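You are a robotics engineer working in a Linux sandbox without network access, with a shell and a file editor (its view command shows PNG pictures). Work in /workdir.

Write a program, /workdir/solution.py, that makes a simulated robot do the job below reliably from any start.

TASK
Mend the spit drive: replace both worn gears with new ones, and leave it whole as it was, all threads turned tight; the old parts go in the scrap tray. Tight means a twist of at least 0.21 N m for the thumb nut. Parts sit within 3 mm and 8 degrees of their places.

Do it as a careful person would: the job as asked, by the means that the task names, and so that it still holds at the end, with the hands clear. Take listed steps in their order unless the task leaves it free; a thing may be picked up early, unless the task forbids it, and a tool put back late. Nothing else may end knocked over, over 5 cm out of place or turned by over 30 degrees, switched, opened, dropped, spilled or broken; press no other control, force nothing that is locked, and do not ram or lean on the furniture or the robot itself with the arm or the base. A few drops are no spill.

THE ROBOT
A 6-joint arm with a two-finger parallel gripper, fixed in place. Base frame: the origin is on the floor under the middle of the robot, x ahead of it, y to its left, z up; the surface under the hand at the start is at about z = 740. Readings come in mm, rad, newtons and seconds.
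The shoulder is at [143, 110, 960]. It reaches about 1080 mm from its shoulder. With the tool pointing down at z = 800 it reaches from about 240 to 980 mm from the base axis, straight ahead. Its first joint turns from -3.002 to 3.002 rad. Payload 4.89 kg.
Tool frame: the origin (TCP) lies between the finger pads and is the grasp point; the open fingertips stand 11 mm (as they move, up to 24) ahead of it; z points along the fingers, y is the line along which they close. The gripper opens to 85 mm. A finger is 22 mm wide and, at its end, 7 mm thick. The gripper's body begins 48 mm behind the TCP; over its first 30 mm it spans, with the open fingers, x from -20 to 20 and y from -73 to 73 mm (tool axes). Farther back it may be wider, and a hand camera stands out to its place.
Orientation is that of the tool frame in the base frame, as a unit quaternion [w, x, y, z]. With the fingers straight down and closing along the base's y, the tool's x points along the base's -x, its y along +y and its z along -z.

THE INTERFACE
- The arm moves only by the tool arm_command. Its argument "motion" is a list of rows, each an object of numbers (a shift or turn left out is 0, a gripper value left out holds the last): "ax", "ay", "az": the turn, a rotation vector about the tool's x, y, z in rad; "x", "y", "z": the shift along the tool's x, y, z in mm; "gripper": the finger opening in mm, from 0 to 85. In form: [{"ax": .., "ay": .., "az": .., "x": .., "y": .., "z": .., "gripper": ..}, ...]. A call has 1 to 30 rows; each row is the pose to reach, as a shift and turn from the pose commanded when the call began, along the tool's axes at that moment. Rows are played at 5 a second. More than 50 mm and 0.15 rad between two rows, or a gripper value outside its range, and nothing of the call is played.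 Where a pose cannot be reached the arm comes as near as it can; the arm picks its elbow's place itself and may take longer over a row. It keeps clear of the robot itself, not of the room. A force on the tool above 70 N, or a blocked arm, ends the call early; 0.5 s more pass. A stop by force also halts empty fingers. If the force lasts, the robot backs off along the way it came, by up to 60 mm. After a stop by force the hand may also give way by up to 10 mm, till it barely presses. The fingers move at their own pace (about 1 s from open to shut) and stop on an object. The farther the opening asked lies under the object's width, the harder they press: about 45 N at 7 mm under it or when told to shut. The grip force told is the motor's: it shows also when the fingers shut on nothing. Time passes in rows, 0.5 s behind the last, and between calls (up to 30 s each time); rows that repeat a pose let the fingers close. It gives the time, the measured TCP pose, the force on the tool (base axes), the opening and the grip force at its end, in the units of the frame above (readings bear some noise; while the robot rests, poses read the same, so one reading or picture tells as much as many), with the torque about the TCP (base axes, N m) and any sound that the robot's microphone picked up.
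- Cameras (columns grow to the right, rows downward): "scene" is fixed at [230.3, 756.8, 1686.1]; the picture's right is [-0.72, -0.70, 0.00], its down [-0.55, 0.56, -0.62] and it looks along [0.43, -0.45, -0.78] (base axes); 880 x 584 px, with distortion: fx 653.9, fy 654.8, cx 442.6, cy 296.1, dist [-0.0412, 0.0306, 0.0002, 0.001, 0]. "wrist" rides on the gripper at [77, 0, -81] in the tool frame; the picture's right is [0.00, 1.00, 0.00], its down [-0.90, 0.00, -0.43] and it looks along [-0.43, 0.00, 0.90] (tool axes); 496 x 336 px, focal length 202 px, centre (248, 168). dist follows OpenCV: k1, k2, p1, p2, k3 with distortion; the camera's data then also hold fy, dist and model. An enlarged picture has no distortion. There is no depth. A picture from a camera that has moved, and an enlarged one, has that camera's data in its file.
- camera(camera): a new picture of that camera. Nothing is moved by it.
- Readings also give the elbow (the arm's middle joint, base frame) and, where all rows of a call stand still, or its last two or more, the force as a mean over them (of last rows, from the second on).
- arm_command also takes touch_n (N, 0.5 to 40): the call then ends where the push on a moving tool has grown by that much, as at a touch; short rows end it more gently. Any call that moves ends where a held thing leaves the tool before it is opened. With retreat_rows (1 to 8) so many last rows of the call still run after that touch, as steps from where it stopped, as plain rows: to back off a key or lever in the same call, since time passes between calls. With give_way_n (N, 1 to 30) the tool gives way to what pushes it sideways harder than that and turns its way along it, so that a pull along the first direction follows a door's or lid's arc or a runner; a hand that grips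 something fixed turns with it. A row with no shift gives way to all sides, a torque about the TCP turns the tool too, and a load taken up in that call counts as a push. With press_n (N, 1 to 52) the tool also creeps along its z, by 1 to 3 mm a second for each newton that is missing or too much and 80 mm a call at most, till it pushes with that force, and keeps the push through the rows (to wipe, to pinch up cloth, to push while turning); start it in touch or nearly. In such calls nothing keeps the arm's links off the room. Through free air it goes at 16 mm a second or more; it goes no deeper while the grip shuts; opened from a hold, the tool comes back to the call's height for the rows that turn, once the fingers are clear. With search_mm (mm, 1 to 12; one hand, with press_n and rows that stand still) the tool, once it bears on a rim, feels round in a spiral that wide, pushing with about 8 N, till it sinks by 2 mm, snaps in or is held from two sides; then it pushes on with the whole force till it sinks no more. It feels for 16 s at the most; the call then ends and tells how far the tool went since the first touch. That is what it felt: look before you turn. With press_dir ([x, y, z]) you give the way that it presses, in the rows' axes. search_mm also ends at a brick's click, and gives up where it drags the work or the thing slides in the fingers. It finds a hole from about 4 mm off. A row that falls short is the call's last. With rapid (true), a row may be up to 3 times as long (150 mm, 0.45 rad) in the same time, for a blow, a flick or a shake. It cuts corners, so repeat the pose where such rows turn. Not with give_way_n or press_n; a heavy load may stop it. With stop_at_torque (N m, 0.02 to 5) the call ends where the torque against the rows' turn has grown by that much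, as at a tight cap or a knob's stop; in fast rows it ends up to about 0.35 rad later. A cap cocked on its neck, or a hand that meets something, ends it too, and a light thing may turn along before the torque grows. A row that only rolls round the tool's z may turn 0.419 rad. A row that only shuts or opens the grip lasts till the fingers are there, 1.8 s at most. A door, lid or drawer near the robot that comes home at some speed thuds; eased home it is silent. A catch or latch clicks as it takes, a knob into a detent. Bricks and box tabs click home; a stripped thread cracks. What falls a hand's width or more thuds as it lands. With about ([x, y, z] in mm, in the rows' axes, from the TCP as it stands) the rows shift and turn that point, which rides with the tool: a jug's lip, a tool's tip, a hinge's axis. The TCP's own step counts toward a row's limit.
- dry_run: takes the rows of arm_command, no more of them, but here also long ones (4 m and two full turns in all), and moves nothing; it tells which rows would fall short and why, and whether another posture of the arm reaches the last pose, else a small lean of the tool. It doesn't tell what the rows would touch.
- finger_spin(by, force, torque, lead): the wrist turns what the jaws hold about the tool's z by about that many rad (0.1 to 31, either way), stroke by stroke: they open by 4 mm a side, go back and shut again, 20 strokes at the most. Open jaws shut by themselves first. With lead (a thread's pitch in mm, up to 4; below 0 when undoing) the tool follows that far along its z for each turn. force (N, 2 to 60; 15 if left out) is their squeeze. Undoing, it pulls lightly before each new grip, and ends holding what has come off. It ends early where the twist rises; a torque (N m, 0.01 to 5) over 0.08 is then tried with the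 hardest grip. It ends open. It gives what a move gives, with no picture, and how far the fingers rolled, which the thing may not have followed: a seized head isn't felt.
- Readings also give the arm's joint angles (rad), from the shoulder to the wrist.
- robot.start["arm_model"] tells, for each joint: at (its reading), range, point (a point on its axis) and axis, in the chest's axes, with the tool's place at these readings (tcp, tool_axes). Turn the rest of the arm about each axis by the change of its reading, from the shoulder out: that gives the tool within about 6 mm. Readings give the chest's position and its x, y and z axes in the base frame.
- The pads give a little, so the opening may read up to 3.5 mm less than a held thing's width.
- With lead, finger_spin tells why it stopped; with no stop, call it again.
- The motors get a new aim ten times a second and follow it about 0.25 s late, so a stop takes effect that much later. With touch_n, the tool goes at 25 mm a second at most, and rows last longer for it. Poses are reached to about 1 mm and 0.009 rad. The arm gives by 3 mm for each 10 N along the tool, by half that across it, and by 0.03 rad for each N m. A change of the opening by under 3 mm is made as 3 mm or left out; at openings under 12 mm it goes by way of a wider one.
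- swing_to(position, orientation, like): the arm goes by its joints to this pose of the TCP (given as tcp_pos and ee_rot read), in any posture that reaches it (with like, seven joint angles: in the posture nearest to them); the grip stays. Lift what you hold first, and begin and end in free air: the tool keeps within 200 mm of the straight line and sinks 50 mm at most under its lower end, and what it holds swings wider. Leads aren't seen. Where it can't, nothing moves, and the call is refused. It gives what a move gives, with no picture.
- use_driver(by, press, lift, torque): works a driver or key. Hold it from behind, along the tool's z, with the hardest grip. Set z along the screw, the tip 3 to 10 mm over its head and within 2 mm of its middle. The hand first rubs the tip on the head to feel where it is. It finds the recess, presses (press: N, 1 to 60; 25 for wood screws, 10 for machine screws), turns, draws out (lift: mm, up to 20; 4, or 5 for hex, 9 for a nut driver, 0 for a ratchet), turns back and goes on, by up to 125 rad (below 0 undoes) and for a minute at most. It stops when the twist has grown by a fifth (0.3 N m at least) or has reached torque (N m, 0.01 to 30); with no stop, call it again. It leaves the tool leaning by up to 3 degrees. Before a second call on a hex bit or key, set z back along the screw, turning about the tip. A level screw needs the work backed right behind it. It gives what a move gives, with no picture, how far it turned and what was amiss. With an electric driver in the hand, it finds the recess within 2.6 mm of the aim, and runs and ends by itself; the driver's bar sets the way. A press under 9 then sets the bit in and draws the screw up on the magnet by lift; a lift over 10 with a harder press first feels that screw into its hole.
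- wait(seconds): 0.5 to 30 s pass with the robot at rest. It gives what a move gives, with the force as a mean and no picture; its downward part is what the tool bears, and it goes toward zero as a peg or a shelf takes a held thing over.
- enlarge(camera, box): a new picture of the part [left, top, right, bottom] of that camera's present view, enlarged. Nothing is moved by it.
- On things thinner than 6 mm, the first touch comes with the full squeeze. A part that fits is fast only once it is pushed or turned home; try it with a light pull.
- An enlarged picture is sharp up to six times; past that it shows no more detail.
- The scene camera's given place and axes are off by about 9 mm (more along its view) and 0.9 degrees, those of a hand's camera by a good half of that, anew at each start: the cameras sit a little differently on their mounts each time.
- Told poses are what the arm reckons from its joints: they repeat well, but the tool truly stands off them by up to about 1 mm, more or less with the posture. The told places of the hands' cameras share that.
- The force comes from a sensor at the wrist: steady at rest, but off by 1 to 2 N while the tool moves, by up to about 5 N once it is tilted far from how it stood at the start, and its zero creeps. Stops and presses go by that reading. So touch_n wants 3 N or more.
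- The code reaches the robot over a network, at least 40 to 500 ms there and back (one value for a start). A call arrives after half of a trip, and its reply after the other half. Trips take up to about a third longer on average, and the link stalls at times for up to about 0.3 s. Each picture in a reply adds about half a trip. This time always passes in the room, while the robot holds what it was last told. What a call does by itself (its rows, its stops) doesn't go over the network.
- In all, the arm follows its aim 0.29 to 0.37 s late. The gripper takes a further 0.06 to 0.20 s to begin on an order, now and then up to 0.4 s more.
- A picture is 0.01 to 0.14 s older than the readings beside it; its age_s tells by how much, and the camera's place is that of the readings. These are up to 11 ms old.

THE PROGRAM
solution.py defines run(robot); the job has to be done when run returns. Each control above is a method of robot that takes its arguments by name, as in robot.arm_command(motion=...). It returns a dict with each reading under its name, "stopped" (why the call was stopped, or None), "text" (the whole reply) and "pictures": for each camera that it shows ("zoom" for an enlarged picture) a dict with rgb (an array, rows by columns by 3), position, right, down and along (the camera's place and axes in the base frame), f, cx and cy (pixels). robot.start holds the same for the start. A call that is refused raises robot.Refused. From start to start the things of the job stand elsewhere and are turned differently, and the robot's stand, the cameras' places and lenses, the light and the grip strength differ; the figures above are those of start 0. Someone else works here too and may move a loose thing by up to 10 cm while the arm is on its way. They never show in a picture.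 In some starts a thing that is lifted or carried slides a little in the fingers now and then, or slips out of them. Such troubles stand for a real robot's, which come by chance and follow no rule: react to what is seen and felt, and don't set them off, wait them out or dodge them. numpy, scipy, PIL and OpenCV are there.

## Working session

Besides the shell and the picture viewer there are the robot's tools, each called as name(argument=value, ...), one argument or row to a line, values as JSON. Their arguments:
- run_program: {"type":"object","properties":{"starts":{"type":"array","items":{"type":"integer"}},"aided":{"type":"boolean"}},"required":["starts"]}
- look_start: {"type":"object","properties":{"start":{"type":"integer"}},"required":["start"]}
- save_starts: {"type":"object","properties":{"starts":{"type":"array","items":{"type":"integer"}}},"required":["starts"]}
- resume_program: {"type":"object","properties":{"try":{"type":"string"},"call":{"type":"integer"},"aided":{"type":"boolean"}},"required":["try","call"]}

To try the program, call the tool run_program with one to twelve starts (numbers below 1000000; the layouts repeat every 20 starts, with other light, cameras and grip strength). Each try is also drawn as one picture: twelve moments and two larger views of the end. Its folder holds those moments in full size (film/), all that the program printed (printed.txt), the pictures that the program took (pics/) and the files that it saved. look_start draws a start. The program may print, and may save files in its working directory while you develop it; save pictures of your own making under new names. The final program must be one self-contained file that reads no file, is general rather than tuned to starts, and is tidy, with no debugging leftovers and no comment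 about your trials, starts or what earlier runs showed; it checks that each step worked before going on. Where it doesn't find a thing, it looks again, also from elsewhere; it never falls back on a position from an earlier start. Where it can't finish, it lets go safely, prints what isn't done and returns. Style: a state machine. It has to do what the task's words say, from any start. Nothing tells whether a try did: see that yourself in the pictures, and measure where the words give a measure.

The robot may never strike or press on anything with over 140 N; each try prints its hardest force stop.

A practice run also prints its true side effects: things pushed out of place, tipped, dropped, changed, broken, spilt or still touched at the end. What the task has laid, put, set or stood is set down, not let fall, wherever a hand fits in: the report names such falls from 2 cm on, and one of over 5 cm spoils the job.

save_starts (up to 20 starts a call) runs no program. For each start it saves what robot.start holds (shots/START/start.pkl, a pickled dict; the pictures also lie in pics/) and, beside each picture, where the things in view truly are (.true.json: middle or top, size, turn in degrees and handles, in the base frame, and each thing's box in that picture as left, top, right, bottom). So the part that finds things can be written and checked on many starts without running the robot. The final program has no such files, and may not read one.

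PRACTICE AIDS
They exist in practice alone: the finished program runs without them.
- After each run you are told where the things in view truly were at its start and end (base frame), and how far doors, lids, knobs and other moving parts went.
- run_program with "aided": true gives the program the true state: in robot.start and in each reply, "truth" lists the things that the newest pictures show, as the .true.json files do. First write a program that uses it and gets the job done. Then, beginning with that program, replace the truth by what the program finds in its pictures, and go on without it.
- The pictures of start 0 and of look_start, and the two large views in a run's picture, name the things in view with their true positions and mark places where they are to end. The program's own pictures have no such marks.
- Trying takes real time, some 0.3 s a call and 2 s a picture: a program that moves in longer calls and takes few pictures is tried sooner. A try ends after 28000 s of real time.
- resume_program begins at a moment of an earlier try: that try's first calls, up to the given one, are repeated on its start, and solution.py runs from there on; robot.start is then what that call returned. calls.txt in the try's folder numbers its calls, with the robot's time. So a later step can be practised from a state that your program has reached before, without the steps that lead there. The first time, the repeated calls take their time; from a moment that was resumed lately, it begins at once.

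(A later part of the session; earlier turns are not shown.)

```bash
cd /workdir; ls; wc -l src/*.py
```

```text
__pycache__
a.txt
b.txt
brown.pkl
build.py
cal.pkl
cases.py
cfg.py
dev.py
dims.py
dims2.py
dims3.py
dims4.py
drops.py
e1.py
e2.py
ed.py
exp1.py
exp2.py
exp3.py
exp4.py
exp5.py
guesses.pkl
hook.py
lay.png
lay.py
lg.sh
m.png
m2.png
main.py
mont.py
offcal.py
ortho.py
pics
poses_crank.pkl
poses_gear.pkl
poses_nut.pkl
rect.py
rp.py
runs
shots
solution.py
src
src_bak018
src_bak019
src_bak022
start0
t1.py
t10.py
t11.py
t12.py
t13.py
t14.py
t15.py
t16.py
t17.py
t18.py
t19.py
t2.py
t20.py
t21.py
t22.py
t23.py
t24.py
t3.py
t4.py
t5.py
t6.py
t7.py
t8.py
t9.py
tumbled_023.pkl
  180 src/a_geo.py
  228 src/b_parts.py
  379 src/c_view.py
  216 src/d_arm.py
  217 src/e_bench.py
  436 src/f_worker.py
  213 src/g_job.py
 1869 total
```

```bash
cd /workdir; cat src/a_geo.py src/b_parts.py
```

```text
"""Mend the spit drive: open it, swap both worn idler gears for new ones, close it again.

Lengths are in mm and angles in degrees unless a name says otherwise. Parts are found by
fitting edge models to the pictures; the job itself is the state machine in class Job.
"""
import functools
import itertools
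from dataclasses import dataclass, field
from enum import Enum

import cv2
import numpy as np
from scipy.optimize import least_squares
from scipy.spatial.transform import Rotation


class Setback(Exception):
    """A step did not work; its state is begun afresh."""


# ---------------------------------------------------------------------------- geometry

UP = np.array([0.0, 0.0, 1.0])


class Pose:
    """A rigid placement: origin p and rotation matrix R."""

    def __init__(self, p=(0, 0, 0), R=np.eye(3)):
        self.p, self.R = np.array(p, float), np.array(R, float)

    def __call__(self, points):
        return np.asarray(points, float) @ self.R.T + self.p

    def __matmul__(self, other):
        return Pose(self(other.p), self.R @ other.R)

    def inverse(self):
        return Pose(-self.R.T @ self.p, self.R.T)

    def shifted(self, x=0, y=0, z=0):
        return Pose(self.p + (x, y, z), self.R)

    def at_height(self, z):
        return Pose((*self.p[:2], z), self.R)

    def nudged(self, step):
        """Shifted by step[:3] and turned about its origin by the rotation vector step[3:]."""
        return Pose(self.p + step[:3], Rotation.from_rotvec(step[3:]).as_matrix() @ self.R)

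    def level(self):
        return at(*self.p, yaw=self.yaw)

    @property
    def yaw(self):
        return heading(self.R[:, 0])

    @property
    def tilt(self):
        return angle_between(self.R[2], UP)


def at(x=0, y=0, z=0, yaw=0, pitch=0, roll=0):
    return Pose((x, y, z), Rotation.from_euler("ZYX", (yaw, pitch, roll), degrees=True).as_matrix())


def angle_between(a, b):
    return np.degrees(np.arctan2(np.linalg.norm(np.cross(a, b), axis=-1), (np.multiply(a, b)).sum(axis=-1)))


def heading(vector):
    return np.degrees(np.arctan2(vector[1], vector[0]))


def wrap(angle, period=360):
    return (angle + period / 2) % period - period / 2


def apart(a, b):
    """Level distance between two poses."""
    return np.linalg.norm(a.p[:2] - b.p[:2])


def unit(vectors):
    return vectors / np.maximum(np.linalg.norm(vectors, axis=-1, keepdims=True), 1e-9)


def turn_between(start, end):
    """The shortest rotation that takes one direction to another."""
    axis = unit(np.cross(start, end) + (1e-7, 0, 0))
    return Rotation.from_rotvec(angle_between(start, end) * axis, degrees=True).as_matrix()


def ring(radius, corners=24, x=0, y=0, phase=0):
    angles = np.radians(phase + np.arange(corners) * 360 / corners)
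    return np.column_stack([x + radius * np.cos(angles), y + radius * np.sin(angles)])


def rectangle(length, width, x=0, y=0):
    return np.array([(1, 1), (-1, 1), (-1, -1), (1, -1)]) * (length / 2, width / 2) + (x, y)


def lifted(polygon, z):
    return np.column_stack([polygon, np.full(len(polygon), float(z))])


class Solid:
    """A convex body, kept as the half-spaces normals . x <= offsets."""

    def __init__(self, normals, offsets):
        self.normals, self.offsets = normals, offsets

    def placed(self, pose):
        normals = self.normals @ pose.R.T
        return Solid(normals, self.offsets + normals @ pose.p)

    def distance(self, points):
        return (points @ self.normals.T - self.offsets).max(axis=-1)

    def hides(self, points, eye, skin=0.25):
        """For each point, whether the body lies between it and the eye."""
        depth = self.offsets - skin - points @ self.normals.T
        rate = (eye - points) @ self.normals.T
        share = depth / np.where(np.abs(rate) < 1e-9, 1e-9, rate)
        enter = np.where(rate < 0, share, 0).max(axis=1)
        leave = np.where(rate >= 0, share, 1).min(axis=1)
        return np.maximum(enter, 0) < np.minimum(leave, 1)


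def prism(polygon, bottom, top):
    """The upright body over a convex, anticlockwise polygon."""
    sides = unit(np.roll(polygon, -1, axis=0) - polygon)[:, ::-1] * (1, -1)
    normals = np.vstack([lifted(sides, 0), (0, 0, 1), (0, 0, -1)])
    return Solid(normals, np.r_[(sides * polygon).sum(axis=1), top, -bottom])


def box(length, width, thick, floor, top):
    """The floor and the four walls of an open box."""
    sides = [rectangle(length, thick, y=side * (width - thick) / 2) for side in (1, -1)]
    ends = [rectangle(thick, width, x=side * (length - thick) / 2) for side in (1, -1)]
    return [prism(rectangle(length, width), 0, floor)] + [prism(wall, 0, top) for wall in sides + ends]


def placed(solids, pose):
    return [solid.placed(pose) for solid in solids]


def clearance(points, solids):
    return min((solid.distance(points).min() for solid in solids), default=np.inf)


def disc(radius, step):
    """The level grid points within a radius."""
    ticks = np.arange(-np.ceil(radius / step), np.ceil(radius / step) + 1) * step
    points = np.stack(np.meshgrid(ticks, ticks), axis=-1).reshape(-1, 2)
    return lifted(points[np.linalg.norm(points, axis=1) <= radius + step], 0)


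def outline(polygon, z, pieces=1, closed=True):
    """Samples (point, direction) along a level polygon, so many to a side."""
    corners = lifted(polygon, z)
    starts, ends = (corners, np.roll(corners, -1, axis=0)) if closed else (corners[:-1], corners[1:])
    shares = (np.arange(pieces) + 0.5) / pieces
    return np.vstack([np.hstack([starts + s * (ends - starts), unit(ends - starts)]) for s in shares])


def circle(radius, z, count=24, x=0, y=0):
    return outline(ring(radius / np.cos(np.pi / count), count, x, y), z)


def uprights(polygon, bottom, top):
    """Samples along the upright lines over some level points."""
    count = max(1, round((top - bottom) / 3.5))
    heights = bottom + (top - bottom) * (np.arange(count) + 0.5) / count
    return np.array([(x, y, z, 0, 0, 1) for x, y in polygon for z in heights])


def moved(samples, pose):
    return np.hstack([pose(samples[:, :3]), samples[:, 3:] @ pose.R.T])


# ---------------------------------------------------------------------------- the parts

TABLE = 740                 # height of the table top, until it has been felt

# Places in the drive's frame: origin on the table under its middle, x toward the crank.
SPITS = (63, -21, -105)
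PINS = (21, -63)
STUDS = (154, -154)
CRANK_SHAFT = 105
RIB = 21
GEAR_SEAT, COVER_SEAT, NUT_SEAT, THREAD_START, CRANK_SEAT = 8, 34, 37, 44, 48
PITCH = 1.15                # of the studs' thread
TRAY_FLOOR = 4
CRANK_REST = 16             # set down, the crank tips onto the end of its arm by this much


@dataclass(eq=False)
class Model:
    """What a thing looks like and how it is held, in a frame at the middle of its foot."""
    edges: np.ndarray           # samples (point, direction) of its edges
    probes: list                # (colour, points) that show on it
    solids: list                # its bulk
    rounds: list = ()           # (y, radius, bottom, top) of its round bodies
    period: float = 360         # the turn after which it looks the same
    grip: tuple = (0, 0, 0)     # where the fingertips end when they hold it upright
    round: bool = False         # whether it can be gripped from any side
    holds: list = ()            # (frame, width, cost) of the ways to pinch it along the frame's y, the usual one first
    rests: list = ()            # (up, regrips to go, leeway) of its stable attitudes, the upright one first
    middle: np.ndarray = field(init=False)
    radius: float = field(init=False)
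    points: np.ndarray = field(init=False)      # points all over it
    surface: np.ndarray = field(init=False)     # fewer of them
    surround: np.ndarray = field(init=False)    # points just outside it

    def __post_init__(self):
        flanks = [lifted(ring(radius, 16, 0, y), z) for y, radius, bottom, top in self.rounds for z in np.arange(bottom, top, 4)]
        points = self.points = np.vstack([self.edges[:, :3]] + flanks)
        self.middle = (points.min(axis=0) + points.max(axis=0)) / 2
        self.radius = np.linalg.norm((points - self.middle)[:, :2], axis=1).max()
        self.surface = points[::max(1, len(points) // 100)]
        ways = lifted(ring(1, 16), 0)
        self.surround = points[(points @ ways.T).argmax(axis=0)] + ways * (8 + self.radius / 10)

    @property
    def width(self):
        return self.holds[0][1]

    @property
    def heart(self):
        """The middle of the patch that has its main colour."""
        return self.probes[0][1].mean(axis=0)

    @property
    def upright(self):
        return self.rests[0][0]

    def seen_from(self, eye):
        """The edge samples that show from a point in the model's frame, with the outlines of its round bodies."""
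        edges = [self.edges]
        for y, radius, bottom, top in self.rounds:
            aside = np.degrees(np.arccos(radius / max(np.hypot(eye[0], eye[1] - y), radius)))
            flanks = [ring(radius, 1, 0, y, heading(eye[:2] - (0, y)) + side * aside)[0] for side in (1, -1)]
            edges.append(uprights(flanks, bottom, top))
        edges = np.vstack(edges)
        edges = edges[np.abs((unit(eye - edges[:, :3]) * edges[:, 3:]).sum(axis=1)) < 0.8]
        for solid in self.solids:
            edges = edges[~solid.hides(edges[:, :3], eye)]
        return edges

    def aspects(self):
        """Directions from which the thing looks different."""
        return [tipped(angle, toward) for angle in range(0, 181, 15) for toward in
                np.linspace(0, self.period, 1 + int(np.sin(np.radians(angle)) * (2.5 if self.round else 23)), endpoint=False)]

    def alike(self, a, b):
        """Whether two poses are much the same, apart from a round thing's turn about its axis."""
        axes = [2] if self.round else [1, 2]
        return np.linalg.norm(a(self.middle) - b(self.middle)) < 6 and (a.R * b.R).sum(axis=0)[axes].min() > 0.97

    def turned(self, pose, R):
        """The pose turned about the thing's middle."""
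        return Pose(pose(self.middle), R @ pose.R) @ Pose(-self.middle)

    def nearest_rest(self, pose):
        return max(self.rests, key=lambda rest: rest[0] @ pose.R[2])

    def lowest(self, pose):
        return pose(self.points)[:, 2].min()


def toothed(teeth, root, z):
    """Edge samples round a gear's teeth at one height."""
    flank = np.array([(root, 1.9), (root + 3.75, 1.86), (root + 6.35, 0.7)])
    next_root = at(yaw=360 / teeth)((root, -1.9, 0))[:2]
    tooth = outline(np.vstack([flank * (1, -1), flank[::-1], next_root]), z, closed=False)
    return np.vstack([moved(tooth, at(yaw=k * 360 / teeth)) for k in range(teeth)])


def tipped(angle, toward=0):
    """The direction that lies so far off z."""
    return at(yaw=toward, pitch=angle).R[:, 2]


def crosswise(middle, width, headings):
    """Pinches that close level, along each of some headings."""
    return [(at(*middle, closing - 90), width, 0) for closing in headings]


def idler_model(colour):
    tooth = prism(np.array([(10, -1.9), (18, -1.9), (20.6, -0.7), (20.6, 0.7), (18, 1.9), (10, 1.9)]), 0, 10)
    edges = [toothed(12, 14.25, 10), toothed(12, 14.25, 0), uprights(ring(20.6, 12), 0, 10),
             circle(8, 24), circle(4.2, 24, 16), circle(4.2, 0, 16)]
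    between_teeth = range(15, 360, 30)
    by_faces = [(at(yaw=turn) @ at(14.5, 0, 5, roll=side), 10, 0) for turn in range(0, 360, 30) for side in (90, -90)]
    by_two_teeth = [(at(yaw=turn + first) @ at(out, 0, 5, roll=side), width, 45) for turn in range(0, 360, 30)
                    for first, out, width in ((0, 10, 36), (15, 14.2, 30)) for side in (0, 180)]
    return Model(np.vstack(edges), [(colour, lifted(np.vstack([ring(12, 12), ring(17, 12)]), 7))],
                 [prism(ring(8, 12), 9, 24), prism(ring(14.25, 12), 0, 10)]
                 + [tooth.placed(at(yaw=30 * k)) for k in range(12)],
                 rounds=[(0, 8, 10, 24)], period=30, grip=(0, 0, 12.6), round=True,
                 holds=crosswise((0, 0, 18), 15.4, between_teeth) + crosswise((0, 0, 5), 40.2, between_teeth) + by_faces + by_two_teeth,
                 rests=[(tipped(0), 0, 51), (tipped(180), 2, 0)]
                 + [(tipped(angle, toward), regrips, 0) for angle, regrips in ((90, 1), (131, 2)) for toward in between_teeth])


def spit_model():
    return Model(np.vstack([toothed(16, 20.25, 10), circle(7.5, 45)]), [("brass", lifted(ring(16, 12), 10))],
                 [prism(ring(9, 12), 9, 43.5)], period=22.5, grip=(0, 0, 34), round=True,
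                 holds=crosswise((0, 0, 40), 17.5, [0]))


def nut_model():
    rim, flats = ring(15.05, 12), range(15, 360, 30)
    edges = [outline(rim, 16, 3), outline(rim, 5, 3), circle(4.3, 16, 16), circle(8, 0), circle(4.3, 0, 16)]
    return Model(np.vstack(edges), [("black", lifted(ring(10, 12), 12))], [prism(rim, 5, 16), prism(ring(8, 12), 0, 6)],
                 rounds=[(0, 14.8, 5, 16), (0, 8, 0, 5)], period=30, grip=(0, 0, 3), round=True,
                 holds=crosswise((0, 0, 10.5), 28.8, flats) + [(at(z=8, roll=side), 16, 0) for side in (90, -90)],
                 rests=[(tipped(0), 0, 25), (tipped(180), 2, 25)] + [(tipped(90, toward), 1, 12) for toward in flats])


def crank_model():
    arm = [outline(np.array(side), z, pieces, closed=False) for z in (13, 16.5) for side, pieces in
           (([(6.6, -11), (6.6, -56)], 14), ([(-6.6, -11), (-6.6, -56)], 14), ([(6.6, -56), (-6.6, -56)], 3))]
    edges = [circle(11.5, 18), circle(11.9, 0), circle(6, 0, 12), circle(6, 52.7, 12, y=-48), circle(8.9, 49.7, 20, y=-48)]
    return Model(np.vstack(edges + arm),
                 [("grey", np.vstack([lifted(ring(6, 8), 15), [(0, y, 15) for y in (-16, -20, -24)]]))],
                 [prism(ring(11.5, 12), 0, 18), prism(ring(8.9, 12, y=-48), 16, 49.7), prism(ring(6, 8, y=-48), 49, 52.7),
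                  prism(rectangle(13.2, 50, y=-31), 13, 16.5)],
                 rounds=[(0, 11.9, 0, 18), (-48, 8.9, 17, 50)], grip=(0, 0, 2.6),
                 holds=crosswise((0, 0, 8), 24, range(0, 360, 30)) + crosswise((0, -48, 36), 17.6, range(0, 360, 30)),
                 rests=[(tipped(CRANK_REST, 90), 0, 20), (tipped(90, 4), 1, 15), (tipped(90, 176), 1, 15), (tipped(147, -90), 2, 5)])


def plate_edges(z):
    sides = outline(rectangle(340, 80.2), z, 40)
    ends = np.abs(sides[:, 4]) > 0.5
    return np.vstack([sides[~ends], sides[ends][::3], outline(rectangle(8.3, 41.4, RIB), z + 22.3, 4)])


def plate_probes(z):
    spots = [(x, y) for x in range(-150, 151, 25) for y in (-30, 30) if y > 0 or 0 < x < 80]
    return "red", lifted(np.array(spots), z)


def cover_model():
    holes = [circle(10, 3, 16, x) for x in SPITS + (CRANK_SHAFT,)] + [circle(5, 3, 12, x) for x in STUDS]
    return Model(np.vstack([plate_edges(3), outline(rectangle(340, 80.2), 0, 2)] + holes), [plate_probes(3)],
                 [prism(rectangle(10, 43, RIB), 3, 25), prism(rectangle(340, 80), 0, 3)],
                 grip=(RIB, 0, 5), holds=crosswise((RIB, 0, 15), 10, (0, 180)), rests=[(tipped(0), 0, 10)])


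def drive_model():
    """The closed drive."""
    tops = [circle(7.5, 53, 16, x) for x in SPITS] + [outline(rectangle(6.5, 6.5, x), 53, 3) for x in SPITS]
    nuts = [outline(ring(15.05, 12, x), 53, 2) for x in STUDS]
    return Model(np.vstack([plate_edges(37)] + tops + nuts),
                 [plate_probes(37), ("brass", lifted(np.vstack([ring(5.8, 4, x) for x in SPITS]), 53)),
                  ("black", lifted(np.vstack([ring(9, 4, x) for x in STUDS]), 53))],
                 [prism(ring(15, 12, x), 37, 52.5) for x in STUDS] + [prism(rectangle(26, 70, 111, -22), 48, 101)])


def tray_model():
    rims = np.vstack([outline(rectangle(130.5, 100.5), 28, 20), outline(rectangle(126, 96), 29, 10)])
    straight = (np.abs(rims[:, 0]) < 56) | (np.abs(rims[:, 1]) < 41)
    floor = np.array([(x, y) for x in range(-48, 49, 16) for y in (-30, 30)] + [(0, 0)])
    return Model(rims[straight], [("grey", lifted(floor, 15))], [], period=180)


def leaflet_model():
    """The instruction card, which leans back toward y."""
    face = at(z=132.3, roll=63)
    paper = np.array([(x, y) for x in range(-200, 201, 50) for y in (-138, -46, 46, 138)])
    return Model(moved(outline(rectangle(421, 297), 0, 24), face), [("grey", face(lifted(paper, 0)))], [])


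NEW_GEAR, WORN_GEAR, SPIT_GEAR = idler_model("white"), idler_model("brown"), spit_model()
NUT, CRANK, COVER, DRIVE = nut_model(), crank_model(), cover_model(), drive_model()
TRAY, LEAFLET = tray_model(), leaflet_model()

# The room that the larger things take up, roughly and in detail.
DRIVE_BULK = [prism(rectangle(340, 80), 0, 37), prism(rectangle(320, 22), 0, 60), prism(rectangle(390, 24), 0, 7)]
DRIVE_DETAIL = box(340, 80, 3, 5, 34) + DRIVE_BULK[2:] + [
    prism(ring(radius, 12, x), 0, top) for places, radius, top in
    ((SPITS, 26, 18), (SPITS, 9, 53), ((CRANK_SHAFT,), 20, 18), ((CRANK_SHAFT,), 9, 48), ((CRANK_SHAFT,), 6, 58),
     (STUDS, 8, 34), (STUDS, 4, 55), (PINS, 3.5, 22)) for x in places]
GEAR_BULK = [prism(ring(21.5, 12), 0, 10), prism(ring(8.5, 8), 0, 24)]
TRAY_BULK, TRAY_DETAIL = [prism(rectangle(131, 101), 0, 30)], box(131, 101, 3, TRAY_FLOOR, 30)
LEAFLET_BULK = [prism(np.array([(-68, 0), (128, 0), (73, 268), (66, 268)]), -211, 211).placed(at(yaw=90, roll=90))]


@dataclass(eq=False)
class Part:
    """A loose thing and what is known of it."""
    name: str
    model: Model
    pose: Pose
    seat: Pose = None       # its place in the drive
    grip: Pose = None       # its pose in the tool frame, while it is held
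    width: float = 0        # how wide it is where it is held
    off: bool = False       # whether it has been moved from its place in the drive
    aside: bool = False     # whether it has been laid aside
    lost: bool = False      # whether it has to be looked for
    done: bool = False      # whether it is where it has to end

    def bulk(self):
        return placed(GEAR_BULK if self.model in (NEW_GEAR, WORN_GEAR) else self.model.solids, self.pose)
```

```bash
cd /workdir; cat src/c_view.py
```

```text
# ---------------------------------------------------------------------------- vision

FLAT = (30, 30, 0, 0, 0, 30)       # how far a fit may move x, y, z and turn about them
UPRIGHT = (30, 30, 30, 0, 0, 30)
NEARLY_FLAT = (30, 30, 1, 1, 1, 30)
FREE = (10, 10, 10, 10, 10, 20)
LOOSE = (20, 20, 20, 25, 25, 25)


@dataclass(eq=False)
class Sighting:
    pose: Pose
    fit: float      # share of the edges in view that the picture bears out
    shown: float    # share of the model's edges that are in view

    def good(self, fit=0.6, shown=0.3):
        return self.fit >= fit and self.shown >= shown

    @property
    def worth(self):
        """What it explains of the picture, less what it claims in vain."""
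        return (self.fit - 0.4) * np.sqrt(self.shown)


def sample(image, pixels):
    """The image at pixels (..., 2), zero outside."""
    flat = pixels.reshape(-1, 2).astype(np.float32)
    grid = np.zeros(((len(flat) // 1024 + 1) * 1024, 2), np.float32)
    grid[:len(flat)] = flat
    values = cv2.remap(image, grid.reshape(-1, 1024, 2), None, cv2.INTER_LINEAR)
    return values.reshape(len(grid), -1)[:len(flat)].reshape(pixels.shape[:-1] + image.shape[2:])


def slopes_of(image):
    return [cv2.Sobel(image, cv2.CV_32F, *order, scale=1 / 8) for order in ((1, 0), (0, 1))]


def some(rows, count):
    return rows[np.random.default_rng(0).permutation(len(rows))[:count]]


def alignment(doubled, along):
    """How well doubled edge directions of a picture agree with a model's, as a mean over its samples."""
    u, v = np.moveaxis(along, -1, 0)
    return (doubled[..., 0] * (u * u - v * v) + doubled[..., 1] * 2 * u * v).mean(axis=-1)


def told_pose(picture):
    axes = np.column_stack([picture["right"], picture["down"], picture["along"]])
    return Pose(picture["position"], Rotation.from_matrix(axes).as_matrix())


class View:
    """A picture with its camera. mount corrects the camera's told pose, in its own axes."""

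    def __init__(self, picture, mount=Pose(), wood=None, blinds=()):
        self.told = told_pose(picture)
        self.camera = self.told @ mount
        self.focal = np.array([picture["f"], picture.get("fy", picture["f"])])
        self.centre = np.array([picture["cx"], picture["cy"]]) - 0.5
        self.dist = np.asarray(picture.get("dist", np.zeros(5)), float)
        self.size = np.array(picture["rgb"].shape[1::-1])
        self.blinds = list(blinds)      # bodies that are known to block the view
        self.tool = None                # where the hand was, if the camera rides on it
        image = self.image = cv2.GaussianBlur(picture["rgb"].astype(np.float32), (0, 0), 0.7)
        self.slope_x, self.slope_y = slopes_of(image)
        red, green, blue = np.log(image + 4).transpose(2, 0, 1)
        self.tones = np.dstack([red - blue, red + blue - 2 * green, np.log(image.mean(axis=2) + 4)])
        self.wood = self.usual_wood() if wood is None else wood
        self.colours = self.sort_colours()

    def lift_shadows(self):
        """Lets faint edges on dark things count."""
        self.slope_x, self.slope_y = slopes_of(24 * np.sqrt(self.image + 4))

    def usual_wood(self):
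        """Warmth, hue and lightness of the table top, the largest brown thing in the picture."""
        warmth, hue, light = self.tones.transpose(2, 0, 1)
        brown = (warmth > 0.33) & (warmth < 1.1) & (np.abs(hue) < 0.25) & (light > 4.2)
        return np.median(self.tones[brown], axis=0) if brown.any() else np.array([0.55, 0, 4.8])

    def sort_colours(self):
        warmth, hue, light = self.tones.transpose(2, 0, 1)
        warmth, hue = warmth - self.wood[0], hue - self.wood[1]
        wood = (np.abs(warmth) < 0.22) & (np.abs(hue) < 0.16) & (light > 3.9)
        shaded, lit = sorted((self.wood[2], np.median(light[wood]) if wood.mean() > 0.05 else self.wood[2]))
        grey = (warmth < -0.22) & (np.abs(hue) < 0.3)
        masks = {"wood": wood, "grey": grey, "white": grey & (light > shaded - 0.2), "red": hue > 0.28,
                 "black": (light < lit - 0.3) & (warmth < -0.1) & (hue < 0.4),
                 "brass": (hue < -0.22) & (warmth > 0),
                 "brown": (np.abs(warmth + 0.1) < 0.2) & (np.abs(hue - 0.11) < 0.09) & (light < lit - 0.22)
                 & (hue - 0.15 * (light - lit) - 0.2 * warmth > 0.13)}
        return {name: mask.astype(np.float32) for name, mask in masks.items()}

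    def project(self, points, camera=None):
        local = (camera or self.camera).inverse()(points)
        flat = local[..., :2] / np.maximum(local[..., 2:], 1)
        if self.dist.any():
            k1, k2, p1, p2, k3 = self.dist[:5]
            x, y = np.moveaxis(np.clip(flat, -1.5, 1.5), -1, 0)
            r2 = x * x + y * y
            bend = 1 + r2 * (k1 + r2 * (k2 + r2 * k3))
            flat = np.stack([x * bend + 2 * p1 * x * y + p2 * (r2 + 2 * x * x),
                             y * bend + 2 * p2 * x * y + p1 * (r2 + 2 * y * y)], axis=-1)
        return flat * self.focal + self.centre

    def grain(self, point):
        """Pixels to the millimetre at a point."""
        return self.focal[0] / max(self.camera.inverse()(point)[2], 1)

    def shows(self, points, margin=3):
        pixels = self.project(points)
        shown = ((pixels > margin) & (pixels < self.size - 1 - margin)).all(axis=1)
        for solid in self.blinds:
            shown &= ~solid.hides(points, self.camera.p)
        return shown

    def has(self, colour, points):
        return sample(self.colours[colour], self.project(points))

    def visible(self, model, pose):
        """The model's edge samples that the picture has to show at a pose."""
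        edges = model.seen_from(pose.inverse()(self.camera.p))
        return edges[self.shows(pose(edges[:, :3]))]

    def match(self, model, pose, reach):
        """Pairs the model's visible edge samples with picture edges at most reach pixels off.

        Gives the samples' points, the edges' normals, the pixels found and the number in view.
        """
        edges = self.visible(model, pose)
        if not len(edges):
            return np.zeros((0, 3)), np.zeros((0, 2)), np.zeros((0, 2)), 0
        pixels = self.project(pose(edges[:, :3]))
        along = unit(self.project(pose(edges[:, :3] + 0.1 * edges[:, 3:])) - pixels)
        normals = along[:, ::-1] * (1, -1)
        steps = np.arange(-np.ceil(reach) - 1, np.ceil(reach) + 2)
        probes = pixels[:, None] + steps[:, None] * normals[:, None]
        slopes = np.stack([sample(self.slope_x, probes), sample(self.slope_y, probes)], axis=-1)
        across = np.linalg.norm(np.einsum("nscd,nd->nsc", slopes, normals), axis=-1)
        lengthwise = np.linalg.norm(np.einsum("nscd,nd->nsc", slopes, along), axis=-1)
        before, middle, after = across[:, :-2], across[:, 1:-1], across[:, 2:]
        peak = (middle >= before) & (middle > after) & (middle > 4) & (middle > 1.5 * lengthwise[:, 1:-1])
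        worth = peak * middle / (middle + 15) * np.exp(-(steps[1:-1] / reach) ** 2)
        best = (np.arange(len(edges)), worth.argmax(axis=1))
        bend = np.minimum((before - 2 * middle + after)[best], -1e-6)
        offsets = steps[1:-1][best[1]] + 0.5 * (before - after)[best] / bend
        hit = worth[best] > 0
        return edges[hit, :3], normals[hit], (pixels + offsets[:, None] * normals)[hit], len(edges)

    def edge_directions(self, blur):
        """Per pixel, the doubled direction of the edges nearby; shorter where they are faint or mixed."""
        xx, yy, xy = (cv2.GaussianBlur((a * b).sum(axis=2), (0, 0), blur) for a, b in
                      ((self.slope_x,) * 2, (self.slope_y,) * 2, (self.slope_x, self.slope_y)))
        return np.dstack([yy - xx, -2 * xy]) / (xx + yy + 40)[..., None]

    def colour_agreement(self, model, pose, shifts):
        """How well the model's colours show on it, and its main colour does not show round it."""
        if not model.probes:
            return np.ones(len(shifts))
        on = np.mean([self.has(colour, shifts[:, None] + pose(points)).mean(axis=1) for colour, points in model.probes], axis=0)
        return on - 0.6 * self.has(model.probes[0][0], shifts[:, None] + pose(model.surround)).mean(axis=1)

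    def search(self, model, around, span, step, swing=180, keep=3):
        """The likeliest poses on a level grid about a pose, turned by up to swing either way."""
        shifts = disc(span, step)
        if model.probes:
            colour, points = model.probes[0]
            core = around(lifted(ring(9, 6), points[:, 2].mean()))
            shifts = shifts[self.has(colour, shifts[:, None] + core).mean(axis=1) > 0.15]
        if not len(shifts):
            return []
        directions = self.edge_directions(max(0.8, 0.45 * step * self.grain(around.p)))
        swing, notch = min(swing, model.period / 2), np.degrees(1.2 * step / model.radius)
        found = []
        for turn in np.linspace(-swing, swing, 1 + 2 * int(np.ceil(swing / notch))):
            pose = Pose(around.p, at(yaw=turn).R @ around.R)
            agreement = self.colour_agreement(model, pose, shifts)
            likely = np.argsort(-agreement)[:800]
            likely = likely[agreement[likely] > 0.25]
            edges = some(self.visible(model, pose) if span < 30 else model.edges, 140)
            if not len(likely) or not len(edges):
                continue
            points = shifts[likely, None] + pose(edges[:, :3])
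            pixels = self.project(points)
            along = unit(self.project(points + 0.1 * edges[:, 3:] @ pose.R.T) - pixels)
            scores = alignment(sample(directions, pixels), along) + agreement[likely]
            found += [(scores[i], pose, shifts[likely[i]]) for i in np.argsort(-scores)[:40 * keep]]
        best = []
        for _, pose, shift in sorted(found, key=lambda entry: -entry[0]):
            if all(np.linalg.norm(pose.p + shift - other.p) > max(2.5 * step, min(0.2 * span, model.radius)) for other in best):
                best.append(pose.shifted(*shift))
            if len(best) == keep:
                break
        return best

    def search_attitudes(self, model, point, span, keep=24):
        """The likeliest poses, any way up, of a thing whose heart lies within span of the line of sight to a point."""
        step = 1.2 + model.radius / 30
        facing, distance = turn_between(UP, self.camera.p - point), np.linalg.norm(self.camera.p - point)
        shifts = disc(span, step) @ facing.T
        slides = self.project(point + shifts) - self.project(point)
        directions = self.edge_directions(max(0.8, 0.45 * step * self.grain(point)))
        (colour, probes), found = model.probes[0], []
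        tint = cv2.GaussianBlur(self.colours[colour], (0, 0), max(0.8, self.grain(point)))
        spins = [facing @ at(yaw=spin).R for spin in np.arange(0, 360, np.degrees(1.5 * step / model.radius))]
        for way in model.aspects():
            edges = model.seen_from(model.middle + distance * way)
            count, edges, turned = len(edges), some(edges, 90), turn_between(way, UP)
            for spin in spins:
                pose = Pose(point, spin @ turned) @ Pose(-model.heart)
                agreement = sample(tint, slides[:, None] + self.project(pose(probes))).mean(axis=1)
                likely = np.argsort(-agreement)[:150]
                likely = likely[agreement[likely] > 0.3]
                if len(likely):
                    pixels = self.project(pose(edges[:, :3]))
                    along = unit(self.project(pose(edges[:, :3] + 0.1 * edges[:, 3:])) - pixels)
                    scores = alignment(sample(directions, slides[likely, None] + pixels), along) * np.sqrt(count / 150)
                    scores += 0.3 * agreement[likely]
                    found.append((scores.max(), pose.shifted(*shifts[likely[scores.argmax()]])))
        best = []
        for _, pose in sorted(found, key=lambda entry: -entry[0]):
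            if not any(model.alike(pose, other) for other in best):
                best.append(pose)
            if len(best) == keep:
                break
        return best

    def search_cover(self, yaw):
        """The poses of the cover, not turned round from a heading, that put its corners on those of the largest red patch."""
        patches, _ = cv2.findContours(self.colours["red"].astype(np.uint8), cv2.RETR_EXTERNAL, cv2.CHAIN_APPROX_SIMPLE)
        hull = cv2.convexHull(max(patches, key=cv2.contourArea)) if patches else []
        if len(hull) < 4:
            return []
        corners = (cv2.approxPolyN(hull, 4).reshape(-1, 2)[::-1] - self.centre) / self.focal
        poses = []
        for first in range(4):
            _, turns, shifts, _ = cv2.solvePnPGeneric(lifted(rectangle(340, 80), 0), np.roll(corners, first, axis=0),
                                                      np.eye(3), None, flags=cv2.SOLVEPNP_IPPE)
            poses += [self.camera @ Pose(shift.ravel(), cv2.Rodrigues(turn)[0]) @ at(z=-3) for turn, shift in zip(turns, shifts)]
        return [pose for pose in poses if abs(wrap(pose.yaw - yaw)) < 90]

    def colour_shares(self, model, pose):
        """For each of the model's colours, the share of its places in view that show it."""
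        shares = [self.has(colour, pose(points))[self.shows(pose(points))] for colour, points in model.probes]
        return [share.mean() for share in shares if len(share)] or [1]


def refine(views, model, start, freedom=FLAT, reach=2.0):
    """Fits the model's pose to the edges in the views, from a start up to reach mm off."""
    give = np.r_[freedom[:3], np.radians(freedom[3:])]
    free = np.flatnonzero(give)
    total = np.zeros(6)
    for scale in (1, 1, 0.6, 0.6, 0.35, 0.2, 0.2):
        pose = start.nudged(total)
        rows, errors = [np.diag(1 / give[free])], [-total[free] / give[free]]
        for view in views:
            pixel_reach = max(2.0, scale * reach * view.grain(pose.p))
            points, normals, found, _ = view.match(model, pose, pixel_reach)
            error = ((found - view.project(pose(points))) * normals).sum(axis=1)
            weight = 0.7 / np.sqrt(1 + (error / (0.35 * pixel_reach)) ** 2) ** 2
            slopes = [((view.project(start.nudged(total + 1e-3 * np.eye(6)[k])(points))
                        - view.project(pose(points))) * normals).sum(axis=1) / 1e-3 for k in free]
            rows.append(np.column_stack(slopes) * weight[:, None])
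            errors.append(error * weight)
        total[free] += np.linalg.lstsq(np.vstack(rows), np.concatenate(errors), rcond=None)[0]
    return judge(views, model, start.nudged(total))


def judge(views, model, pose, slack=0.3):
    """How well the views bear out the model's edges, to within slack mm."""
    borne_out = in_view = 0
    for view in views:
        pixel_slack = max(0.9, slack * view.grain(pose.p))
        points, normals, found, count = view.match(model, pose, 2 * pixel_slack)
        borne_out += (np.abs(((found - view.project(pose(points))) * normals).sum(axis=1)) < pixel_slack).sum()
        in_view += count
    return Sighting(pose, borne_out / max(in_view, 1), in_view / len(model.edges) / len(views))


def sightings(view, model, around, span, step, swing=180, freedom=FLAT, keep=3):
    """Fitted poses of the model within span of a pose, with its colours in place; the best first."""
    fitted, fine = [], min(step, 1 + model.radius / 60)
    for pose in view.search(model, around, span, step, swing, keep):
        if step > 1.5 * fine:
            pose, = view.search(model, pose, 1.5 * step, fine, np.degrees(2 * step / model.radius), 1) or [pose]
        starts = [pose, anneal([view], model, pose, (1, 1, freedom[2] / 10, 2, 2, 2))] if freedom[3] else [pose]
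        fitted.append(max((refine([view], model, start, freedom, 1.5 * fine) for start in starts), key=lambda seen: seen.fit))
    return sorted((seen for seen in fitted if view.colour_shares(model, seen.pose)[0] > 0.55), key=lambda seen: -seen.fit)


def distinct(model, seen, count):
    """The worthiest sightings that differ from one another."""
    best = []
    for one in sorted(seen, key=lambda one: -one.worth):
        if len(best) < count and not any(model.alike(one.pose, other.pose) for other in best):
            best.append(one)
    return best


def anneal(views, model, start, spread):
    """Moves a rough pose to where the model's edges follow those in the views, by sampling ever more narrowly."""
    centre, chance = start(model.middle), np.random.default_rng(0)
    edges = [moved(some(view.visible(model, start), 140 // len(views)), start) for view in views]
    if not all(map(len, edges)):
        return start
    steps = chance.normal(0, np.r_[spread[:3], np.radians(spread[3:])], (400, 6))
    for blur in (1.6, 1.6, 1.1, 1.1, 0.7, 0.7):
        turns, scores = Rotation.from_rotvec(steps[:, 3:]).as_matrix().transpose(0, 2, 1), 0
        for view, samples in zip(views, edges):
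            points = (samples[:, :3] - centre) @ turns + centre + steps[:, None, :3]
            pixels = view.project(points)
            along = unit(view.project(points + 0.1 * samples[:, 3:] @ turns) - pixels)
            scores += alignment(sample(view.edge_directions(max(0.8, blur * view.grain(centre))), pixels), along)
        best = steps[np.argsort(-scores)[:30]]
        steps = np.vstack([best, best[chance.integers(30, size=270)] + chance.normal(0, 0.6 / np.sqrt(30), (270, 30)) @ (best - best.mean(axis=0))])
    return model.turned(start, Rotation.from_rotvec(best[0, 3:]).as_matrix()).shifted(*best[0, :3])


def fit_anyhow(views, model, guesses, table):
    """The best fit to two views of poses that were guessed from the first alone; rather one at rest on the table."""
    resting, loose = [], []
    for guess in guesses:
        ray = unit(guess(model.middle) - views[0].camera.p)
        settled = model.turned(guess, turn_between(guess.R @ model.nearest_rest(guess)[0], UP))
        settled = settled.shifted(*ray * (table - model.lowest(settled)) / ray[2])
        resting.append(refine(views, model, anneal(views, model, settled, (3, 3, 0, 0, 0, 6)), NEARLY_FLAT, 1.5))
        depths = [guess.shifted(*depth * ray) for depth in range(-36, 37, 3)]
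        start = max(depths, key=lambda pose: judge(views[1:], model, pose, 1.2).fit)
        loose += [refine(views, model, pose, LOOSE, 2) for pose in (start, anneal(views, model, start, (2, 2, 4, 8, 8, 4)))]
    loose = [seen for seen in loose if model.lowest(seen.pose) > table - 3.5]
    return max(resting + loose, key=lambda seen: seen.worth + 0.05 * (seen in resting))


def fit_drive(view, around, span, depths):
    """The best fit of the closed drive near a pose, tried at several depths for a camera that is not yet calibrated."""
    ray = unit(view.camera.p - around.p)
    starts = [pose for depth in depths for pose in view.search(DRIVE, around.shifted(*depth * ray), span, 2.5, 3, keep=2)]
    return max((refine([view], DRIVE, pose, (20, 20, 20, 2, 2, 3), 3) for pose in starts),
               key=lambda seen: seen.fit, default=Sighting(around, 0, 0))


def sight_drive(view, around, span):
    """The closed drive in a picture from afar, told from its reverse by the shafts' places; or None."""
    for pose in view.search(DRIVE, around, span, 6):
        ways = [fit_drive(view, pose @ at(yaw=turn), 14, range(-20, 21, 10)) for turn in (0, 180)]
        best = max(ways, key=lambda way: way.fit + np.mean(view.colour_shares(DRIVE, way.pose)))
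        if best.good(0.55, 0.4) and np.mean(view.colour_shares(DRIVE, best.pose)) > 0.6:
            return best.pose
    return None


def calibrate(views, drive):
    """The wrist camera's mount and the drive's pose that best explain the views; the height is given."""
    fits = [fit_drive(view, drive, 22, range(-16, 17, 4)) for view in views]
    if not all(seen.good(0.5, 0.15) for seen in fits):
        raise Setback("the drive does not show in a close picture")
    poses = [seen.pose for seen in fits]

    def unpack(values):
        return Pose().nudged(values[:6]), drive.nudged(np.r_[values[6:8], 0, 0, 0, values[8]])

    def errors(values):
        mount, pose = unpack(values)
        return np.concatenate([((found - view.project(pose(points), view.told @ mount)) * normals).sum(axis=1)
                               for view, (points, normals, found, _) in zip(views, matches)])

    values = np.zeros(9)
    for _ in range(3):
        matches = [view.match(DRIVE, pose, 2.5) for view, pose in zip(views, poses)]
        values = least_squares(errors, values, loss="soft_l1", f_scale=0.4, x_scale=[1] * 3 + [0.005] * 3 + [1, 1, 0.005]).x
        mount, pose = unpack(values)
        poses = [pose] * len(views)
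        for view in views:
            view.camera = view.told @ mount
    if np.median(np.abs(errors(values))) > 0.7:
        raise Setback("the pictures of the drive do not agree")
    return mount, pose
```

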